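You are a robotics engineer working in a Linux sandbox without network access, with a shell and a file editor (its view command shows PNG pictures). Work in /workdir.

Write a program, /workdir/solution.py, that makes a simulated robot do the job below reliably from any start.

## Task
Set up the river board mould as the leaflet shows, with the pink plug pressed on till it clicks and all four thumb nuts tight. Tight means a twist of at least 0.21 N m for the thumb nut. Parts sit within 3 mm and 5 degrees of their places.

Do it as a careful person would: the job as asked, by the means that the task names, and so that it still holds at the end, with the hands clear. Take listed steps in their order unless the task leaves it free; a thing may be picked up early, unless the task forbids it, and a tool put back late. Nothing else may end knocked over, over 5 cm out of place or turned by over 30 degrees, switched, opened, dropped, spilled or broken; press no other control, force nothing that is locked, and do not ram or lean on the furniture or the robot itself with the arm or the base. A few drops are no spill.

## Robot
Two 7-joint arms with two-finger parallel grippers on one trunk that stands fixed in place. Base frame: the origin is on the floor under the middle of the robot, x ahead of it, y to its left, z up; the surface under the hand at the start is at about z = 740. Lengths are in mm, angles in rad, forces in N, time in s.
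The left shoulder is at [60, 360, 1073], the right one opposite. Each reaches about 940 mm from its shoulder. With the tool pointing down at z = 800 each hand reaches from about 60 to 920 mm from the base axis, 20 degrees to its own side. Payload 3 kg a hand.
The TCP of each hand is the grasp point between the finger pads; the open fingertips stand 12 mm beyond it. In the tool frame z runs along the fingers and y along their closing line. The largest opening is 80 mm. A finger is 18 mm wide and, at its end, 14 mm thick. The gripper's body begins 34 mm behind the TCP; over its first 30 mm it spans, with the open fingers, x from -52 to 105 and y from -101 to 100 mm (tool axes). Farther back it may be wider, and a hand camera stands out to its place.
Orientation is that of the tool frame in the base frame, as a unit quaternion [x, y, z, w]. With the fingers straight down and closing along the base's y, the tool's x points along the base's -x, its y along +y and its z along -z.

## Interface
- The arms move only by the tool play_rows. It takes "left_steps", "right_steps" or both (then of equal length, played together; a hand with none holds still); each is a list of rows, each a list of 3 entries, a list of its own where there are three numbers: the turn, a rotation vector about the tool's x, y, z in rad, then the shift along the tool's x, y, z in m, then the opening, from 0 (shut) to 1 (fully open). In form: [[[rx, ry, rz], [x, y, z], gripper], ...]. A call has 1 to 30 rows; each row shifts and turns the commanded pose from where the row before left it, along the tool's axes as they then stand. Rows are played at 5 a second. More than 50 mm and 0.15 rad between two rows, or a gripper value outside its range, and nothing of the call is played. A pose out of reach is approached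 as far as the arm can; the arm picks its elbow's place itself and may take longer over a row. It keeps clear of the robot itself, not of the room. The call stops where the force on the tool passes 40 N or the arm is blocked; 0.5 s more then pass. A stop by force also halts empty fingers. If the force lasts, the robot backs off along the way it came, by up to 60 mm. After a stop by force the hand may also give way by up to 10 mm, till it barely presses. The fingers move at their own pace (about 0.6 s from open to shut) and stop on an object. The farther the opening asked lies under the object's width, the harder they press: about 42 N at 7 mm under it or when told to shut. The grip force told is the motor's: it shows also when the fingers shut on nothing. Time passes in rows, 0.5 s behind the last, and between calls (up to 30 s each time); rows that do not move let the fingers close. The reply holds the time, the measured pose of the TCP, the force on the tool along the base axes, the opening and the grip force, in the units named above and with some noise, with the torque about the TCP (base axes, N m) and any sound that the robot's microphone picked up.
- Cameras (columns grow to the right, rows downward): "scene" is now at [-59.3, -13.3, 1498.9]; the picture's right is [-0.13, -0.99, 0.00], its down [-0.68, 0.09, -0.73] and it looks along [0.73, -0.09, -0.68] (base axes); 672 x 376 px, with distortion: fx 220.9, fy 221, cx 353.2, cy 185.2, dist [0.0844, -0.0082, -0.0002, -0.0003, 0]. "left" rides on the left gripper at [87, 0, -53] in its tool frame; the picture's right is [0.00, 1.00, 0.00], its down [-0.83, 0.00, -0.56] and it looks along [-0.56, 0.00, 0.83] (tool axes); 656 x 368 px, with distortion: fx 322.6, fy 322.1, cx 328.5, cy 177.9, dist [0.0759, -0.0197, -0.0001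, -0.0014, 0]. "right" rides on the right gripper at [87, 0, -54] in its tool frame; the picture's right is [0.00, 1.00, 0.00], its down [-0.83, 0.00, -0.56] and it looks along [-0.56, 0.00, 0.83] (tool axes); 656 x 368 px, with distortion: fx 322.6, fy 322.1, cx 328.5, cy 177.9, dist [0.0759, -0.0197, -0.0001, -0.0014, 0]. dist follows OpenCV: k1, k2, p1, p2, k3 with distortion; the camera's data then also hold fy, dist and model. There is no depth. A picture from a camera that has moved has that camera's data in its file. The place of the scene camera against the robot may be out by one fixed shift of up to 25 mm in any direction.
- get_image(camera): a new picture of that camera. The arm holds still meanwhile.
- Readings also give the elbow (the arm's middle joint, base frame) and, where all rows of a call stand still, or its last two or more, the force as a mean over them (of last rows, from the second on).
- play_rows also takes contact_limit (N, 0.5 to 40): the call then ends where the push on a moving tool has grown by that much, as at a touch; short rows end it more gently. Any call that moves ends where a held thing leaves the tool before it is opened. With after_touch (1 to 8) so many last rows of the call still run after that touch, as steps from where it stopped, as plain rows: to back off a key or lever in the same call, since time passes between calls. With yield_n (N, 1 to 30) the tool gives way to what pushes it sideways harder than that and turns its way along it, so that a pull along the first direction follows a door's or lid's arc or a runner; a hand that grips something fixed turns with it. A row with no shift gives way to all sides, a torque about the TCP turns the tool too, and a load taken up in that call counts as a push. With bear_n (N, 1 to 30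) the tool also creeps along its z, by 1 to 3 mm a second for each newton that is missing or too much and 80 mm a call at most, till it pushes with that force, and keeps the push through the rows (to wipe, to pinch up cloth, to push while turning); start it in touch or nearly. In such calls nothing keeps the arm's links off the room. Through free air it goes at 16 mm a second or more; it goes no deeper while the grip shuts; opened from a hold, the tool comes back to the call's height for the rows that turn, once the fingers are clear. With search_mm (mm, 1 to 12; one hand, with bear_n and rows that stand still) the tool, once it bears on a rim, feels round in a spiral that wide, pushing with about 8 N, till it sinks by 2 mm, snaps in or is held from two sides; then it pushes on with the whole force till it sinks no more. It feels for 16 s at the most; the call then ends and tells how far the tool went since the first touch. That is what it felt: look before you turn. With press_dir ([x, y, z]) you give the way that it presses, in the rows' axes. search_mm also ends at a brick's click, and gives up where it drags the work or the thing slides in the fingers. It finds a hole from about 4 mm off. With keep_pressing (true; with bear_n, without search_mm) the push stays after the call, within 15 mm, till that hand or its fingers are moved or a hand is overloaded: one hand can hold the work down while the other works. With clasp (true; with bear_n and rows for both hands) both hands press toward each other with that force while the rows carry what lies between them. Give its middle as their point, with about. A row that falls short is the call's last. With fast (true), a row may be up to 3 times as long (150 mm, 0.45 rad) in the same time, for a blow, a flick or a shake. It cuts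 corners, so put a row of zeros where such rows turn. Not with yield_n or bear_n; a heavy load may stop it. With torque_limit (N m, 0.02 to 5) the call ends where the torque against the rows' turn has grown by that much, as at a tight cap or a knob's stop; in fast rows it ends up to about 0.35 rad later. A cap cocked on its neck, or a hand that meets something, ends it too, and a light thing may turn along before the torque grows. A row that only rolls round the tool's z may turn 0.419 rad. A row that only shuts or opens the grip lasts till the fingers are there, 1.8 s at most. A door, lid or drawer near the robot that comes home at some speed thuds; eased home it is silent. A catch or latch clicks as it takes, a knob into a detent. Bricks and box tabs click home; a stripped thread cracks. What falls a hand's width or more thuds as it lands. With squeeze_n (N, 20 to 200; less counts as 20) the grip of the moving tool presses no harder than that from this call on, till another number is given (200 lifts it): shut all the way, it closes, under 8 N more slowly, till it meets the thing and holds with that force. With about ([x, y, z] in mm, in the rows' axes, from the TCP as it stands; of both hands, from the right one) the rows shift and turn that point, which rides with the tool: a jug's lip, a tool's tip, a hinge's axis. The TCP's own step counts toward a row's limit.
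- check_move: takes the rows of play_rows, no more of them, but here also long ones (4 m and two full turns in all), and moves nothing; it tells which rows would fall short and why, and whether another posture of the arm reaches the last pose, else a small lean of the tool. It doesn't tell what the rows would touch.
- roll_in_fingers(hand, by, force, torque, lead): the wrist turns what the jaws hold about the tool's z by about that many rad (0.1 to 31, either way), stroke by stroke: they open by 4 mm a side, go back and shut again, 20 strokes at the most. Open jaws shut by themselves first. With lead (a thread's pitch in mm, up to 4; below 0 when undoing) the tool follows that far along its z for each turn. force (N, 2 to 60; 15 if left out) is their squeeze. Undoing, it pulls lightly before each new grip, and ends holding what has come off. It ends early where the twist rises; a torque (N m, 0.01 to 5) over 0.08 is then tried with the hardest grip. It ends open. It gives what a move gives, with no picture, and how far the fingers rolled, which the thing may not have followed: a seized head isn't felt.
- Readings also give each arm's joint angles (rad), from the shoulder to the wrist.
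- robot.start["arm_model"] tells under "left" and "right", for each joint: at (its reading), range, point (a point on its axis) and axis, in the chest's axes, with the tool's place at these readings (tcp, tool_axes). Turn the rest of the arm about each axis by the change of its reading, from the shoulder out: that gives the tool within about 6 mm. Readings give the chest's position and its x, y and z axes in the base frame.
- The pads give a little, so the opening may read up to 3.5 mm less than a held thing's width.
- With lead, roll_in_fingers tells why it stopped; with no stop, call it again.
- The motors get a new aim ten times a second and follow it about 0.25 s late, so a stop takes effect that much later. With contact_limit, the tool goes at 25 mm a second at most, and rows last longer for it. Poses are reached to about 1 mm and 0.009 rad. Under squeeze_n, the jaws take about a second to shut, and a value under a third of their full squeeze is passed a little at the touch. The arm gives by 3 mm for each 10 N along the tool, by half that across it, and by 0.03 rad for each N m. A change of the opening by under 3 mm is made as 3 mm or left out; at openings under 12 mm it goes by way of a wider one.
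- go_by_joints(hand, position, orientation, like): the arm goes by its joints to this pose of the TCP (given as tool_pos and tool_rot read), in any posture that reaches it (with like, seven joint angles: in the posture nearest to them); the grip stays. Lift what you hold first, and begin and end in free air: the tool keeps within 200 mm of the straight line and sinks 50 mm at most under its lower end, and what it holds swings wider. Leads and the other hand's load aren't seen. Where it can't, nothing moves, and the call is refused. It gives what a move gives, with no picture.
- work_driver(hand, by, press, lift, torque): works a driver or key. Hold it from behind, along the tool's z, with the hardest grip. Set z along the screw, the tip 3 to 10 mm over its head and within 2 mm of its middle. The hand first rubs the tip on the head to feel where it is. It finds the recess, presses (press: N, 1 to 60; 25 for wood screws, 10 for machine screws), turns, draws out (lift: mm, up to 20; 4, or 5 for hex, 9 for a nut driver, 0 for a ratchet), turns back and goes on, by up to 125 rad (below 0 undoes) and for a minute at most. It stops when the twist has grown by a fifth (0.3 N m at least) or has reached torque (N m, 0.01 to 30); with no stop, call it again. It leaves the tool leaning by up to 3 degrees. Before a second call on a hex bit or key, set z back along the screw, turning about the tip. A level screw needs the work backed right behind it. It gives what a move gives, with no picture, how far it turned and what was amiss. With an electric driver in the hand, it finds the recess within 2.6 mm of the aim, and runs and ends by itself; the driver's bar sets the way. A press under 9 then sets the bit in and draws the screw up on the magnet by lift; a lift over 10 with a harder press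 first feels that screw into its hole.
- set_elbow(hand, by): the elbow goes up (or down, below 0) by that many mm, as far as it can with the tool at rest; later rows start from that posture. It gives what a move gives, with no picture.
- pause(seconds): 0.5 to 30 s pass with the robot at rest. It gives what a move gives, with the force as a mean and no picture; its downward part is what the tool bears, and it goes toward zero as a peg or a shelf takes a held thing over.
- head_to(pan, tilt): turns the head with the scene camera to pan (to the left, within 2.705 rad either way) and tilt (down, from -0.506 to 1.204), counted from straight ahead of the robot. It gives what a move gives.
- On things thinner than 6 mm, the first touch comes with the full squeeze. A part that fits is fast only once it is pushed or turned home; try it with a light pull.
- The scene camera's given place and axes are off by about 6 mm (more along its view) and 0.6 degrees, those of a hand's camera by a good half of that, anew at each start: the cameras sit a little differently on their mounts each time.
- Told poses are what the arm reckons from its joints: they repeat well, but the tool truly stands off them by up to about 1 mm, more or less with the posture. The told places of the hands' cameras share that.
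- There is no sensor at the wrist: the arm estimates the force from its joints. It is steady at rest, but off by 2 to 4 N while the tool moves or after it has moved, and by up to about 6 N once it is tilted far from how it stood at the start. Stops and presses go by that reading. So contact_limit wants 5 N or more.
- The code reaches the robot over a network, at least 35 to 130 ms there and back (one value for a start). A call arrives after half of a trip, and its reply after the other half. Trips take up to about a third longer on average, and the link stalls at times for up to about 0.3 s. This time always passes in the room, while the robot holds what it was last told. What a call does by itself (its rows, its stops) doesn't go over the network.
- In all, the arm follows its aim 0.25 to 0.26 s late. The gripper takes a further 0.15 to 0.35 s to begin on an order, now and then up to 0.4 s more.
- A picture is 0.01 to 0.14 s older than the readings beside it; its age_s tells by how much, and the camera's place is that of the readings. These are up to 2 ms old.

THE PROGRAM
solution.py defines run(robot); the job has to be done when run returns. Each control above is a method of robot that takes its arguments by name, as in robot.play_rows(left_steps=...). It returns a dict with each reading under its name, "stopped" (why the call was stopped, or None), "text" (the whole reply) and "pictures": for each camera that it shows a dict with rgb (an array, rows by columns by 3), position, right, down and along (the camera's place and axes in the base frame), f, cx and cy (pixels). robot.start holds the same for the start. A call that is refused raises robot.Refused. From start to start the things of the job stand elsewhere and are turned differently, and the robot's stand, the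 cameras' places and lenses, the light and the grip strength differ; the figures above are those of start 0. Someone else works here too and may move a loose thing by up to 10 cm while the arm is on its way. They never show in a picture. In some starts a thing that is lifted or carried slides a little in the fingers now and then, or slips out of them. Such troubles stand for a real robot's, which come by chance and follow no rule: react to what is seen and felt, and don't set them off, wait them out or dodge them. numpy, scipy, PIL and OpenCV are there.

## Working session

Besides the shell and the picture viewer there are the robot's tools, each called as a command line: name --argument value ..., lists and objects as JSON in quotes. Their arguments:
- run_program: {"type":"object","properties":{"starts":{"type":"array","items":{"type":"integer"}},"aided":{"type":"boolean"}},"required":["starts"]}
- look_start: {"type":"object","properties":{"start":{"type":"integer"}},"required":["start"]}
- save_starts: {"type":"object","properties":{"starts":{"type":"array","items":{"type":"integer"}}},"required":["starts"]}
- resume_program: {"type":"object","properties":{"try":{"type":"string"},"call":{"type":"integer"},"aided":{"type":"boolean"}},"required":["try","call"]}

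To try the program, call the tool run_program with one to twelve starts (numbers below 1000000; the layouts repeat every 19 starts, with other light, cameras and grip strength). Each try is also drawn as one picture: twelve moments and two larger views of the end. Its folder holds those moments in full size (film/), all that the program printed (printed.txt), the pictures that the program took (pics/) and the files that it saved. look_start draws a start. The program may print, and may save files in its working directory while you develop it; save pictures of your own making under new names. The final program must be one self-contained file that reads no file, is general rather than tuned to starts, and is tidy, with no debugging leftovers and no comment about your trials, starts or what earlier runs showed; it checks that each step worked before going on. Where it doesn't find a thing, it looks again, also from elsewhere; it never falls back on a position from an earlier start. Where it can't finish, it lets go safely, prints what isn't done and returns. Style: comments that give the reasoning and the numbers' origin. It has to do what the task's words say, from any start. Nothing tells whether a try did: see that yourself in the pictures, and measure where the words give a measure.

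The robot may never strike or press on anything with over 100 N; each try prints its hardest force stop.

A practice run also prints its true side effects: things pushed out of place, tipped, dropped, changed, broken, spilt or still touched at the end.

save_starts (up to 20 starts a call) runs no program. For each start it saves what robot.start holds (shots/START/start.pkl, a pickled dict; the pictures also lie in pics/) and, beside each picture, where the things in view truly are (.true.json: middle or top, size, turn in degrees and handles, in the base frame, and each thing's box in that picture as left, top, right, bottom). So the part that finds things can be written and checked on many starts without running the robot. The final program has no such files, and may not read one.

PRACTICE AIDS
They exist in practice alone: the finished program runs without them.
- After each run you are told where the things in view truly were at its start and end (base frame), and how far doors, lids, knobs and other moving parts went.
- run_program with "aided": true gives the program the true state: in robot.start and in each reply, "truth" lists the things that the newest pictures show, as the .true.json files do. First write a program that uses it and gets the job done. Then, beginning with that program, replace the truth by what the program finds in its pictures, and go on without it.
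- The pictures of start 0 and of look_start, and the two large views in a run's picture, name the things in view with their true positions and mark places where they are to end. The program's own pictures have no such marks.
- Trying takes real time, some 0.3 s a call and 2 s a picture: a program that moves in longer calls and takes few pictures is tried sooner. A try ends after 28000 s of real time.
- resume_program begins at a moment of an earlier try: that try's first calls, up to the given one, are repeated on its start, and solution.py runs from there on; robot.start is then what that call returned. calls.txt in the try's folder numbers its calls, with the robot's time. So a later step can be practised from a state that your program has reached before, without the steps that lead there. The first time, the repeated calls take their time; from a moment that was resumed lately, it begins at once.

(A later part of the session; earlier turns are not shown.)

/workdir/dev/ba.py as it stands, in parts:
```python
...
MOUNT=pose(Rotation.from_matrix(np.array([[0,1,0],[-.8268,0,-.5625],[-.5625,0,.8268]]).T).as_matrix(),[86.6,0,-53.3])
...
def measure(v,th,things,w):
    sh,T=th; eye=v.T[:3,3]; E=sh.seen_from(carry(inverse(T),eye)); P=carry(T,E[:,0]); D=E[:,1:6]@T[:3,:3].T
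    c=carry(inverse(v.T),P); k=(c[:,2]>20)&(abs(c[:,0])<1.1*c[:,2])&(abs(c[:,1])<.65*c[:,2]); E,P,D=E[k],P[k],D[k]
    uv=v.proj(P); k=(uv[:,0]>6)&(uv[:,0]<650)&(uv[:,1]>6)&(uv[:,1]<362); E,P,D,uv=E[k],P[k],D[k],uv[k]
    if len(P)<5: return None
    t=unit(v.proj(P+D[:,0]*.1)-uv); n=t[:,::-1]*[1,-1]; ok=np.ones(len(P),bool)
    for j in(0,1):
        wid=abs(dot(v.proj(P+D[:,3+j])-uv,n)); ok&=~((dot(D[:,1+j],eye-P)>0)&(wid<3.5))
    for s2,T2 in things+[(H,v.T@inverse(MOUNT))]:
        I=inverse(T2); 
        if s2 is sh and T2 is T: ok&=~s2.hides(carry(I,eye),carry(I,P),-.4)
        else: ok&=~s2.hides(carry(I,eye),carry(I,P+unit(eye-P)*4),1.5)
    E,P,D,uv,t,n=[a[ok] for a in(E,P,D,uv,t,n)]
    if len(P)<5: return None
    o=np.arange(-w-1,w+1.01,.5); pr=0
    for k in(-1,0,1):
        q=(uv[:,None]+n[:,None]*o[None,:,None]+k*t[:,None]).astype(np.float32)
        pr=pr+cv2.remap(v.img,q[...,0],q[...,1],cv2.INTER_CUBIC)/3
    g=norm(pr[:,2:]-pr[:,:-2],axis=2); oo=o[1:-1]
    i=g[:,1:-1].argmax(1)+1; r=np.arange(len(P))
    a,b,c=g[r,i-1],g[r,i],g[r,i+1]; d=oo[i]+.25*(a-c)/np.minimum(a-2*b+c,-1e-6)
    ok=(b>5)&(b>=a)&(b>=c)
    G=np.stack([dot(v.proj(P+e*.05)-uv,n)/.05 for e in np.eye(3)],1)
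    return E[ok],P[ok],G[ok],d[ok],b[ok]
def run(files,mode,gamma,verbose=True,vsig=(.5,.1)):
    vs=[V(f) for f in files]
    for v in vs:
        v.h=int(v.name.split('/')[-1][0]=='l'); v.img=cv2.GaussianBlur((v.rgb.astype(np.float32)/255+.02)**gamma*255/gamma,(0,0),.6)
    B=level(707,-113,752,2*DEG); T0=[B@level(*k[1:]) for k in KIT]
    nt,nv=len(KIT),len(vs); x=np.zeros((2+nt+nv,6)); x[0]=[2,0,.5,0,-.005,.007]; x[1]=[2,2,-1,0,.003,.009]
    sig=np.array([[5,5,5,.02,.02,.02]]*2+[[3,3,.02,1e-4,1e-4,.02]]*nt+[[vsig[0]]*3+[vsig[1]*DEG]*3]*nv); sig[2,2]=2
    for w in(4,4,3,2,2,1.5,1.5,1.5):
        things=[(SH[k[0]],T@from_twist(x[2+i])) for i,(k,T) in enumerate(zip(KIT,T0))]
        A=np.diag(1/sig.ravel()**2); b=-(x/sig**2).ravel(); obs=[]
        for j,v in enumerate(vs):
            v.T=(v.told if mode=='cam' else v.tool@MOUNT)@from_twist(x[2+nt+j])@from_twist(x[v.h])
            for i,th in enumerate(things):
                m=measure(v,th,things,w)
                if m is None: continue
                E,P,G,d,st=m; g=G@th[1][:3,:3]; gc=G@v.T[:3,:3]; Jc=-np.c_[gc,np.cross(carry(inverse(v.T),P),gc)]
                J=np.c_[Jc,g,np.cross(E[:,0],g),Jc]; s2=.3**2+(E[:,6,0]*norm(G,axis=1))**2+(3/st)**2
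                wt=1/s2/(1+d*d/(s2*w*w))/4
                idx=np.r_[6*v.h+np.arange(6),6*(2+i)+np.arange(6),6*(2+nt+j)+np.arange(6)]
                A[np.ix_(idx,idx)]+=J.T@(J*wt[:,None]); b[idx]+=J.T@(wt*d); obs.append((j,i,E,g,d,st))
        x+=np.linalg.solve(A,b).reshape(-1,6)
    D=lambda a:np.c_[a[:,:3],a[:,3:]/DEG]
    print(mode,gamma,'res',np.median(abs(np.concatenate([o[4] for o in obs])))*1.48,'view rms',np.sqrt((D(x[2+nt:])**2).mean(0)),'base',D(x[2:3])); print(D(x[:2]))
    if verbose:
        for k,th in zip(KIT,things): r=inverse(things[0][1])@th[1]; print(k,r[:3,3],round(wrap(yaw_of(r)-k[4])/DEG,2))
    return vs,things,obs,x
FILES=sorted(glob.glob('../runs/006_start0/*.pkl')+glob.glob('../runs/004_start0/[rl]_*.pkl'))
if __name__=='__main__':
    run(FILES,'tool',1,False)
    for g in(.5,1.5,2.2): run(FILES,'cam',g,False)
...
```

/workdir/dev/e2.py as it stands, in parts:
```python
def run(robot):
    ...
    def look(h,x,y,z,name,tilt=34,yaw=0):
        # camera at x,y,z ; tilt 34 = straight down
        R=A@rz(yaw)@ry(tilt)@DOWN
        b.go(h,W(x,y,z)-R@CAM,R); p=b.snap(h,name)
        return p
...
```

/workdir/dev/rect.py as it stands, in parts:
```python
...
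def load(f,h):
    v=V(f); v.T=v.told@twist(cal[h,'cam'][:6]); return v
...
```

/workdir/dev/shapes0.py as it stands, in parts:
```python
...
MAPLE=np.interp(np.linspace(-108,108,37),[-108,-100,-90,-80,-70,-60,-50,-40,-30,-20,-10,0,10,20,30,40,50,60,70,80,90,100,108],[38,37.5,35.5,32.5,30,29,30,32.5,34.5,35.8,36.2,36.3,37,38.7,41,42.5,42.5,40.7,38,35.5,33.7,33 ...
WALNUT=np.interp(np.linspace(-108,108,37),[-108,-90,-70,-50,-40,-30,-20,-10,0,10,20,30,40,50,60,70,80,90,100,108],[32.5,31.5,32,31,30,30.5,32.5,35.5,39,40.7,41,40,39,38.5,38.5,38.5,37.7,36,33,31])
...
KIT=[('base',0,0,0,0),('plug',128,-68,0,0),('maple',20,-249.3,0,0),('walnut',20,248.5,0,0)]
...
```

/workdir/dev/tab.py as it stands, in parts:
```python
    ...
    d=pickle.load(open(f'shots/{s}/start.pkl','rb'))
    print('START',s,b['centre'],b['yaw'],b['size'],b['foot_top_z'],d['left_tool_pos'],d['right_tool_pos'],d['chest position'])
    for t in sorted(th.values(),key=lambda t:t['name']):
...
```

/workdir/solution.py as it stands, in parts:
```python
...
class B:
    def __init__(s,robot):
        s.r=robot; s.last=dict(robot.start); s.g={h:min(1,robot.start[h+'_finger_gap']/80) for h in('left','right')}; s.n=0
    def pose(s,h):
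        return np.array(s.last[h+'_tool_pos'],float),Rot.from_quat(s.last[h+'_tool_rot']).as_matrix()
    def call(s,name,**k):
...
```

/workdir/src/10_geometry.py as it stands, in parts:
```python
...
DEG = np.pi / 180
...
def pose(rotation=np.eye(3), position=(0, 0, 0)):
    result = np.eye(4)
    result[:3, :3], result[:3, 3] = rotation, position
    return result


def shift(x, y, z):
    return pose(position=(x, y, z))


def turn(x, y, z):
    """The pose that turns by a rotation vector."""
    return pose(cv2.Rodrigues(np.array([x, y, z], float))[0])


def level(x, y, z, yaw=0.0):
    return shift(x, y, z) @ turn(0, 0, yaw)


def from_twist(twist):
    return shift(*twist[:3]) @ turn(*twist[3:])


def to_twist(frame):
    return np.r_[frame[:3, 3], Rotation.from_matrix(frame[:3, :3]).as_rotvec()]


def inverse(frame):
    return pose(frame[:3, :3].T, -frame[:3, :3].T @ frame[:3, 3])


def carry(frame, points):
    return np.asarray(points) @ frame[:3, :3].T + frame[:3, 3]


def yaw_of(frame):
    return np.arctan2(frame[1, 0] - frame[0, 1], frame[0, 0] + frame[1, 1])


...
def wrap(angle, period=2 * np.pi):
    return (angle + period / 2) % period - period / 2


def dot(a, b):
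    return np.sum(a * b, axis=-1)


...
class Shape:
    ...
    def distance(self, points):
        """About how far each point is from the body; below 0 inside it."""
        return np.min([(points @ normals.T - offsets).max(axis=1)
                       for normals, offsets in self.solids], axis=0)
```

```bash
cd /workdir/dev; python3 - <<'E'
import re
s=open('ba.py').read()
s=s.replace("return E[ok],P[ok],G[ok],d[ok],b[ok]","q=uv-[v.p['cx'],v.p['cy']]; v.L=np.c_[n[:,0]*q[:,0],n[:,1]*q[:,1],n[:,0],n[:,1],dot(n,q)*dot(q,q)/322**2,0*n[:,0]][ok]\n    return E[ok],P[ok],G[ok],d[ok],b[ok]")
s=s.replace("x=np.zeros((2+nt+nv,6))","x=np.zeros((2+nt+nv+2,6))").replace("[vsig[1]*DEG]*3]*nv)","[vsig[1]*DEG]*3]*nv+[[.01,.01,2,2,.01,1]]*2)")
s=s.replace("            v.T=(v.told if mode=='cam' else v.tool@MOUNT)@","            l=x[-2+v.h]; v.p.update(f=322.6*(1+l[0]),fy=322.1*(1+l[1]),cx=328.5+l[2],cy=177.9+l[3],dist=[.0759+l[4],-.0197,-.0001,-.0014,0])\n            v.T=v.tool@MOUNT@from_twist(mode*to_twist(inverse(v.tool@MOUNT)@v.told))@")
s=s.replace("g),Jc]","g),Jc,v.L]").replace("6*(2+nt+j)+np.arange(6)]","6*(2+nt+j)+np.arange(6),6*(2+nt+nv+v.h)+np.arange(6)]")
s=s.replace("D(x[2+nt:])","D(x[2+nt:-2])").replace("print(D(x[:2]))","print(D(x[:2])); print(x[-2:]*[100,100,1,1,100,1])")
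s=s[:s.index("    run(FILES,'tool'")]+"""    run(FILES,0,1.8,False)
    vs,things,obs,x=run(FILES,.5,1.8)
    pickle.dump(([(v.name,v.T) for v in vs],[t[1] for t in things],obs,x),open('ba.pkl','wb'))
"""
open('ba.py','w').write(s)
E
python3 ba.py
cat > dims.py <<'E'
from ba import *
vs,Ts,obs,x=pickle.load(open('ba.pkl','rb'))
def edge_fit(name,sel,label):
    A=[];d=[]
    for j,i,E,g,dd,st in obs:
        if KIT[i][0]==name:
            k=sel(E); A.append(g[k]); d.append(dd[k])
    A=np.concatenate(A);d=np.concatenate(d)
    if len(d)<8: return None
    z=np.zeros(3)
    for it in range(10):
        w=1/(1+((d-A@z)/.4)**2); z=np.linalg.solve(A.T@(A*w[:,None])+np.eye(3)*1,A.T@(w*d))
    if label: print(name,label,len(d),z)
    return z
for X in(-67,67):
    for Y in(-55,55): edge_fit('base',lambda E:(np.hypot(E[:,0,0]-X,E[:,0,1]-Y)<5)&(E[:,0,2]<50),(X,Y,'lo')); edge_fit('base',lambda E:(np.hypot(E[:,0,0]-X,E[:,0,1]-Y)<5)&(E[:,0,2]>50),(X,Y,'hi'))
edge_fit('base',lambda E:(np.hypot(E[:,0,0],E[:,0,1]+90)<5),'pin')
for nm,hx,hy,zs in(('base',80,140,(3,19)),('long',140,10,(0,36)),('end',62,6,(0,36)),('bar',82,12,(0,10)),('block',53,12,(16,))):
  for z in zs:
    for ax,h in((0,hx),(1,hy)):
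        for s in(-1,1): edge_fit(nm,lambda E:(abs(E[:,0,ax]-s*h)<.01)&(abs(E[:,0,2]-z)<.01),(ax,s*h,z))
for nm,side,W in(('maple',-1,MAPLE),('walnut',1,WALNUT)):
    o=[]
    z0=edge_fit(nm,lambda E:(E[:,0,1]*side<-15)&(E[:,0,2]>19.9)&(abs(E[:,1,0])>.9),'straight')
    for X,w in zip(np.linspace(-108,108,37),W):
        A=[];d=[]
        for j,i,E,g,dd,st in obs:
            if KIT[i][0]==nm:
                k=(abs(E[:,0,0]-X)<3)&(E[:,0,1]*side>0)&(E[:,0,2]>19.9)&(abs(E[:,1,0])>.7)&(abs(g[:,1])>.8); d+=list(dd[k]/g[k,1])
        o.append(round(float(w+side*np.median(d)),1))
    print(nm,o)
E
python3 dims.py
```

```text
0 1.8 res 0.21454280853271485 view rms [0.5  0.37 0.33 0.07 0.09 0.05] base [[ 0.13  0.29  0.57 -0.    0.    0.08]]
[[ 1.42  0.23  0.01 -0.13 -0.28  0.26]
 [ 1.21  1.72 -0.88  0.02  0.27  0.3 ]]
[[-0.07 -0.1  -0.46  0.13 -0.03  0.  ]
 [-0.   -0.02 -0.36  0.04 -0.07  0.  ]]
0.5 1.8 res 0.21322068810462952 view rms [0.44 0.41 0.3  0.08 0.09 0.04] base [[ 0.27  0.25  0.57 -0.   -0.    0.05]]
[[ 1.57  0.35 -0.2  -0.14 -0.31  0.32]
 [ 1.26  1.76 -0.94 -0.    0.24  0.37]]
[[ 0.01 -0.03 -0.45  0.33 -0.02  0.  ]
 [ 0.03  0.01 -0.34  0.11 -0.07  0.  ]]
('base', 0, 0, 0, 0) [0. 0. 0.] 0.0
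('plug', 128, -68, 0, 0) [130.26 -70.1   -0.61] -0.05
('maple', 20, -249.3, 0, 0) [  20.08 -249.92   -0.61] -0.04
('walnut', 20, 248.5, 0, 0) [ 19.95 249.37  -0.57] -0.08
('long', 45, -186, 0, 0.0) [  45.12 -186.57   -0.51] 0.0
('end', 115, -315, 0, 0) [ 115.23 -315.68   -0.6 ] -0.1
('block', -35, -315, 0, 0) [ -35.11 -315.86   -0.62] -0.03
('bar', 90, -370, 8, 0) [  90.3  -371.14    7.4 ] 0.02
('washer', 55, -428, 8, 0) [  55.32 -429.52    7.42] -0.05
('washer', 120, -428, 8, 0) [ 120.64 -429.55    7.41] -0.05
('nut', -38, -372, 0, 0) [ -38.12 -373.02   -0.59] -0.05
('nut', -15, -431, 0, 0) [ -15.11 -432.28   -0.59] -0.05
('long', 45, 186, 0, 3.141592653589793) [ 45.06 186.5   -0.49] 0.0
('end', 115, 315, 0, 0) [115.13 315.68  -0.58] 0.14
('block', -35, 315, 0, 0) [-35.22 315.66  -0.59] 0.03
('bar', 90, 370, 8, 0) [ 90.14 370.94   7.43] 0.02
('washer', 55, 428, 8, 0) [ 55.08 429.26   7.45] -0.05
('washer', 120, 428, 8, 0) [120.4  429.31   7.45] -0.05
('nut', -38, 372, 0, 0) [-38.31 373.    -0.56] -0.05
('nut', -15, 431, 0, 0) [-15.26 432.27  -0.55] -0.05
base (-67, -55, 'lo') 766 [-0.1 -0.1  0. ]
base (-67, -55, 'hi') 661 [-0.07 -0.09  0.  ]
base (-67, 55, 'lo') 826 [-0.12  0.04  0.  ]
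base (-67, 55, 'hi') 679 [-0.09  0.09  0.  ]
base (67, -55, 'lo') 835 [ 0.16 -0.17  0.  ]
base (67, -55, 'hi') 671 [ 0.05 -0.04 -0.  ]
base (67, 55, 'lo') 747 [0.13 0.06 0.  ]
base (67, 55, 'hi') 549 [ 0.09  0.02 -0.  ]
base pin 202 [ 0.05 -0.2   0.  ]
base (0, -80, 3) 415 [-0.2   0.    0.17]
base (0, 80, 3) 74 [ 0.15 -0.   -0.01]
base (1, 140, 3) 243 [-0.   -0.08 -0.69]
base (0, -80, 19) 1948 [ 0.1  0.  -0. ]
base (0, 80, 19) 2427 [-0.11  0.    0.1 ]
base (1, -140, 19) 1435 [0.   0.06 0.14]
base (1, 140, 19) 1236 [0.   0.   0.07]
long (0, -140, 0) 13 [-0.13  0.   -0.02]
long (0, 140, 0) 34 [0.15 0.   0.13]
long (1, -10, 0) 327 [ 0.    0.05 -0.11]
long (1, 10, 0) 2295 [0.   0.   0.19]
long (0, -140, 36) 204 [-0.14  0.    0.17]
long (0, 140, 36) 192 [ 0.09 -0.    0.18]
long (1, -10, 36) 3690 [0.   0.07 0.16]
long (1, 10, 36) 3530 [-0.   -0.06 -0.14]
end (0, -62, 0) 93 [-0.01  0.    0.65]
end (1, -6, 0) 172 [0.   0.41 0.48]
end (1, 6, 0) 334 [ 0.   -0.73  0.4 ]
end (0, -62, 36) 81 [ 0.22 -0.   -0.46]
end (0, 62, 36) 65 [-0.34  0.    0.27]
end (1, -6, 36) 893 [-0.    0.4   0.02]
end (1, 6, 36) 921 [-0.   -0.33 -0.31]
bar (0, -82, 0) 48 [-0.29  0.    0.65]
bar (1, -12, 0) 270 [-0.   -0.07  0.65]
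bar (1, 12, 0) 376 [-0.   -0.1   0.61]
bar (0, -82, 10) 120 [ 0.13  0.   -0.16]
bar (0, 82, 10) 136 [-0.21  0.    0.38]
bar (1, -12, 10) 1079 [-0.    0.12  0.08]
bar (1, 12, 10) 1056 [ 0.   -0.1  -0.12]
block (0, -53, 16) 109 [ 0.03 -0.   -0.09]
block (0, 53, 16) 217 [ 0.01  0.   -0.1 ]
block (1, -12, 16) 836 [ 0.    0.1  -0.04]
block (1, 12, 16) 803 [ 0.   -0.1  -0.08]
maple straight 1537 [ 0.   -0.18 -0.13]
maple [37.9, 37.4, 36.4, 35.2, 33.6, 31.9, 30.4, 29.5, 29.0, 29.4, 30.1, 31.4, 32.8, 34.0, 35.0, 35.6, 36.0, 36.1, 36.1, 36.4, 37.0, 37.9, 39.0, 40.3, 41.4, 42.2, 42.4, 41.9, 40.9, 39.4, 37.7, 36.1, 34.7, 33.6, 33.2, 33.0, 33.0]
walnut straight 960 [-0.    0.15 -0.25]
walnut [33.4, 32.5, 31.8, 31.4, 31.7, 31.9, 32.0, 32.0, 31.8, 31.4, 30.9, 30.4, 30.4, 30.8, 31.8, 33.2, 34.9, 36.8, 38.7, 40.0, 40.8, 40.9, 40.6, 40.0, 39.2, 38.3, 38.3, 38.1, 38.3, 38.3, 38.3, 38.0, 37.2, 36.0, 34.3, 32.6, 31.1]
```

```bash
cd /workdir
cat > src/00_head.py <<'E'
"""Sets up the river board mould as its leaflet shows."""

import itertools

import cv2
import numpy as np
from numpy.linalg import norm
from scipy.spatial.transform import Rotation

E
cat > src/40_arm.py <<'E'
# ---------------------------------------------------------------- the arms

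DOWN = pose(np.diag([-1.0, 1.0, -1.0]))     # fingers down, closing along y
FULL_OPENING = 80.0
ROW_MM, ROW_RAD = 40.0, 0.13                # under the 50 mm and 0.15 rad that a row may have
SETTLE_ROWS = 4                             # the arm comes to rest about 1 s after its aim
STRETCH = 709.0                             # shoulder to wrist; the arm gives up at 715
# The hand camera as the robot's description gives it: right, down, along and place.
MOUNT = pose(Rotation.from_matrix([[0, -0.827, -0.562], [1, 0, 0], [0, -0.562, 0.827]])
             .as_matrix(), (86.6, 0, -53.3))


class Trouble(Exception):
    """A step that could not be done."""


def upright(position, yaw, tilt=0.0):
    """A tool pose; a tilt above 0 lifts the camera and makes it look more steeply down."""
    return level(*position, yaw) @ turn(0, tilt, 0) @ DOWN


class Arm:
    def __init__(self, robot, name):
        self.robot, self.name = robot, name
        self.side = 1 if name == "left" else -1
        model, chest = robot.start["arm_model"][name], robot.start["chest position"]
        self.shoulder = np.add(chest, model["point"][1])
        wrist = np.array(model["tool_axes"]) @ np.subtract(model["point"][5], model["tcp"])
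        self.wrist_out, self.wrist_back = norm(wrist[:2]), -wrist[2]
        # The last joint reads 0 with the camera toward the shoulder; the arms are mirrored.
        self.roll_range = sorted(self.side * np.array(model["range"][6]))
        self.mount = MOUNT
        self.read(robot.start)
        self.aim = self.tool                # rows count from the commanded pose, so track it
        self.opening = min(self.gap, FULL_OPENING)
        self.home = upright(self.shoulder + [380, 90 * self.side, -40], 0)

    def read(self, reply):
        rotation = Rotation.from_quat(reply[self.name + "_tool_rot"]).as_matrix()
        self.tool = pose(rotation, reply[self.name + "_tool_pos"])
        self.gap = reply[self.name + "_finger_gap"]
        self.force = np.array(reply[self.name + "_force"])
        self.reply = reply
        return reply

    # -- reach

    def posture(self, tool):
        """How far the wrist is from the shoulder, and the last joint's angle, at a tool pose."""
        x, y, z = carry(inverse(tool), self.shoulder) + [0, 0, self.wrist_back]
        middle = np.mean(self.roll_range)
        return np.hypot(np.hypot(x, y) - self.wrist_out, z), middle + wrap(np.arctan2(y, x) - middle)

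    def strain(self, tool):
        """0 for an easy pose, rising to 1 at the limits of reach; above 1 is out of reach."""
        stretch, roll = self.posture(tool)
        spare = min(roll - self.roll_range[0], self.roll_range[1] - roll)
        return max(0.0, 1 + (stretch - STRETCH) / 25, 1 + (5 * DEG - spare) / (15 * DEG))

    def heading(self, tool):
        """The tool's yaw, unwound the way that the last joint has to go, and its tilt."""
        toward = tool[:2, 3] - self.shoulder[:2]
        natural = np.arctan2(toward[1], toward[0]) + self.posture(tool)[1]
        yaw = natural + wrap(yaw_of(tool @ DOWN) - natural)
        return np.r_[yaw, to_twist(turn(0, 0, -yaw) @ tool @ DOWN)[3:5]]

    def line(self, start, goal, step=ROW_MM):
        """Poses from start to goal, one for each row. A thing that is held level stays level."""
        a, b = (np.r_[frame[:3, 3], self.heading(frame)] for frame in (start, goal))
        count = int(np.ceil(max(norm((b - a)[:3]) / step, norm((b - a)[3:]) / ROW_RAD, 1e-6)))
        return [level(*p[:4]) @ turn(p[4], p[5], 0) @ DOWN
                for p in np.linspace(a, b, count + 1)[1:]]

    # -- moves

    def play(self, poses, **options):
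        """Plays one row for each pose and tells why they were stopped, if they were."""
        for first in range(0, len(poses), 30):
            rows = []
            for frame in poses[first:first + 30]:
                twist = to_twist(inverse(self.aim) @ frame)
                rows.append([twist[3:].tolist(), (twist[:3] / 1000).tolist(),
                             float(self.opening / FULL_OPENING)])
                self.aim = frame
            reply = self.read(self.robot.play_rows(**{self.name + "_steps": rows}, **options))
            if reply["stopped"]:
                self.aim = self.tool
                return reply["stopped"]
        return None

    def glide(self, *goals, step=ROW_MM, settle=SETTLE_ROWS, **options):
        """Goes through the goals in straight lines and comes to rest at the last."""
        poses = [self.aim]
        for goal in goals:
            poses += self.line(poses[-1], goal, step)
        return self.play(poses[1:] + poses[-1:] * settle, **options)

    def move(self, *goals, step=ROW_MM):
        """A move through free air, checked against the pose that the arm then tells."""
        stopped = self.glide(*goals, step=step)
        for _ in range(3):
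            miss = to_twist(inverse(goals[-1]) @ self.tool)
            if stopped or (norm(miss[:3]) < 1.0 and norm(miss[3:]) < 0.6 * DEG):
                break
            self.rest()
            self.aim = self.tool
            stopped = self.glide(goals[-1], step=step)
        if stopped or norm(self.tool[:3, 3] - goals[-1][:3, 3]) > 3:
            raise Trouble(f"the {self.name} hand did not get where it should: {stopped}")

    def rest(self, seconds=0.5):
        self.read(self.robot.pause(seconds=seconds))

    def grip(self, opening, **options):
        self.opening = float(np.clip(opening, 0, FULL_OPENING))
        return self.play([self.aim] * 5, **options)

    def viewpoint(self, point, distance, yaw, tilt):
        """The tool pose whose camera looks at a point from a distance."""
        tool = upright((0, 0, 0), yaw, tilt)
        return shift(*(point - carry(tool @ self.mount, [0, 0, distance]))) @ tool
E
cat > dev/e5.py <<'E'

import pickle
def run(robot):
    t=[t for t in robot.start['truth'] if t['name']=='mould base'][0]
    B=level(*t['centre'][:2],752,(t['yaw']+90)*DEG)
    arms={h:Arm(robot,h) for h in('left','right')}
    print(arms['left'].wrist_out,arms['left'].wrist_back,arms['left'].shoulder,arms['left'].roll_range)
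    arms['left'].move(arms['left'].home)
    out=[]
    for h,L in(('right',[(0,0,400,0,10),(45,-300,300,0,10),(45,-330,300,90,10),(30,-170,300,170,10),(30,-40,260,90,10),(0,0,260,-70,10)]),
               ('left',[(45,280,300,0,10),(45,330,300,-90,10),(30,170,300,-170,15),(0,20,280,-110,10),(0,50,280,0,0)])):
        a=arms[h]
        for x,y,d,yaw,tilt in L:
            T=a.viewpoint(carry(B,[x,y,20]),d,yaw*DEG+yaw_of(B),tilt*DEG)
            a.move(T)
            print(h,np.round(T[:3,3]),np.round(a.posture(T),2),round(a.strain(T),2),a.reply[h+'_joint angles'][6],np.round(to_twist(inverse(T)@a.tool)/[1,1,1,DEG,DEG,DEG],2),a.reply['t'])
            r=robot.get_image(camera=h)
            out.append((h,r['pictures'][h],a.tool,a.gap))
        a.move(a.home)
    pickle.dump(out,open('survey.pkl','wb'))
E
cat src/00_head.py src/10_geometry.py src/40_arm.py dev/e5.py > solution.py; python3 -c "
import pickle,numpy as np
d=pickle.load(open('shots/0/start.pkl','rb'))
exec(open('solution.py').read())
class R: start=d
a=Arm(R,'right'); print(a.wrist_out,a.wrist_back,a.posture(a.tool),a.heading(a.tool))
a=Arm(R,'left'); print(a.wrist_out,a.wrist_back,a.posture(a.tool),a.heading(a.tool)); print(a.posture(upright((714.2,-99.5,946.3),-118*DEG,15*DEG)))
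"
```

```text
88.0081679585026 207.01211 (np.float64(464.3568788378633), np.float64(-0.20916430720741053)) [-1.11022302e-16  0.00000000e+00  0.00000000e+00]
88.083473969323 206.95572 (np.float64(387.1504519405186), np.float64(0.1817860923870125)) [ 1.99999933e-03 -1.99999733e-06 -1.99999733e-03]
(np.float64(724.0435093508879), np.float64(-1.4109461101151064))
```

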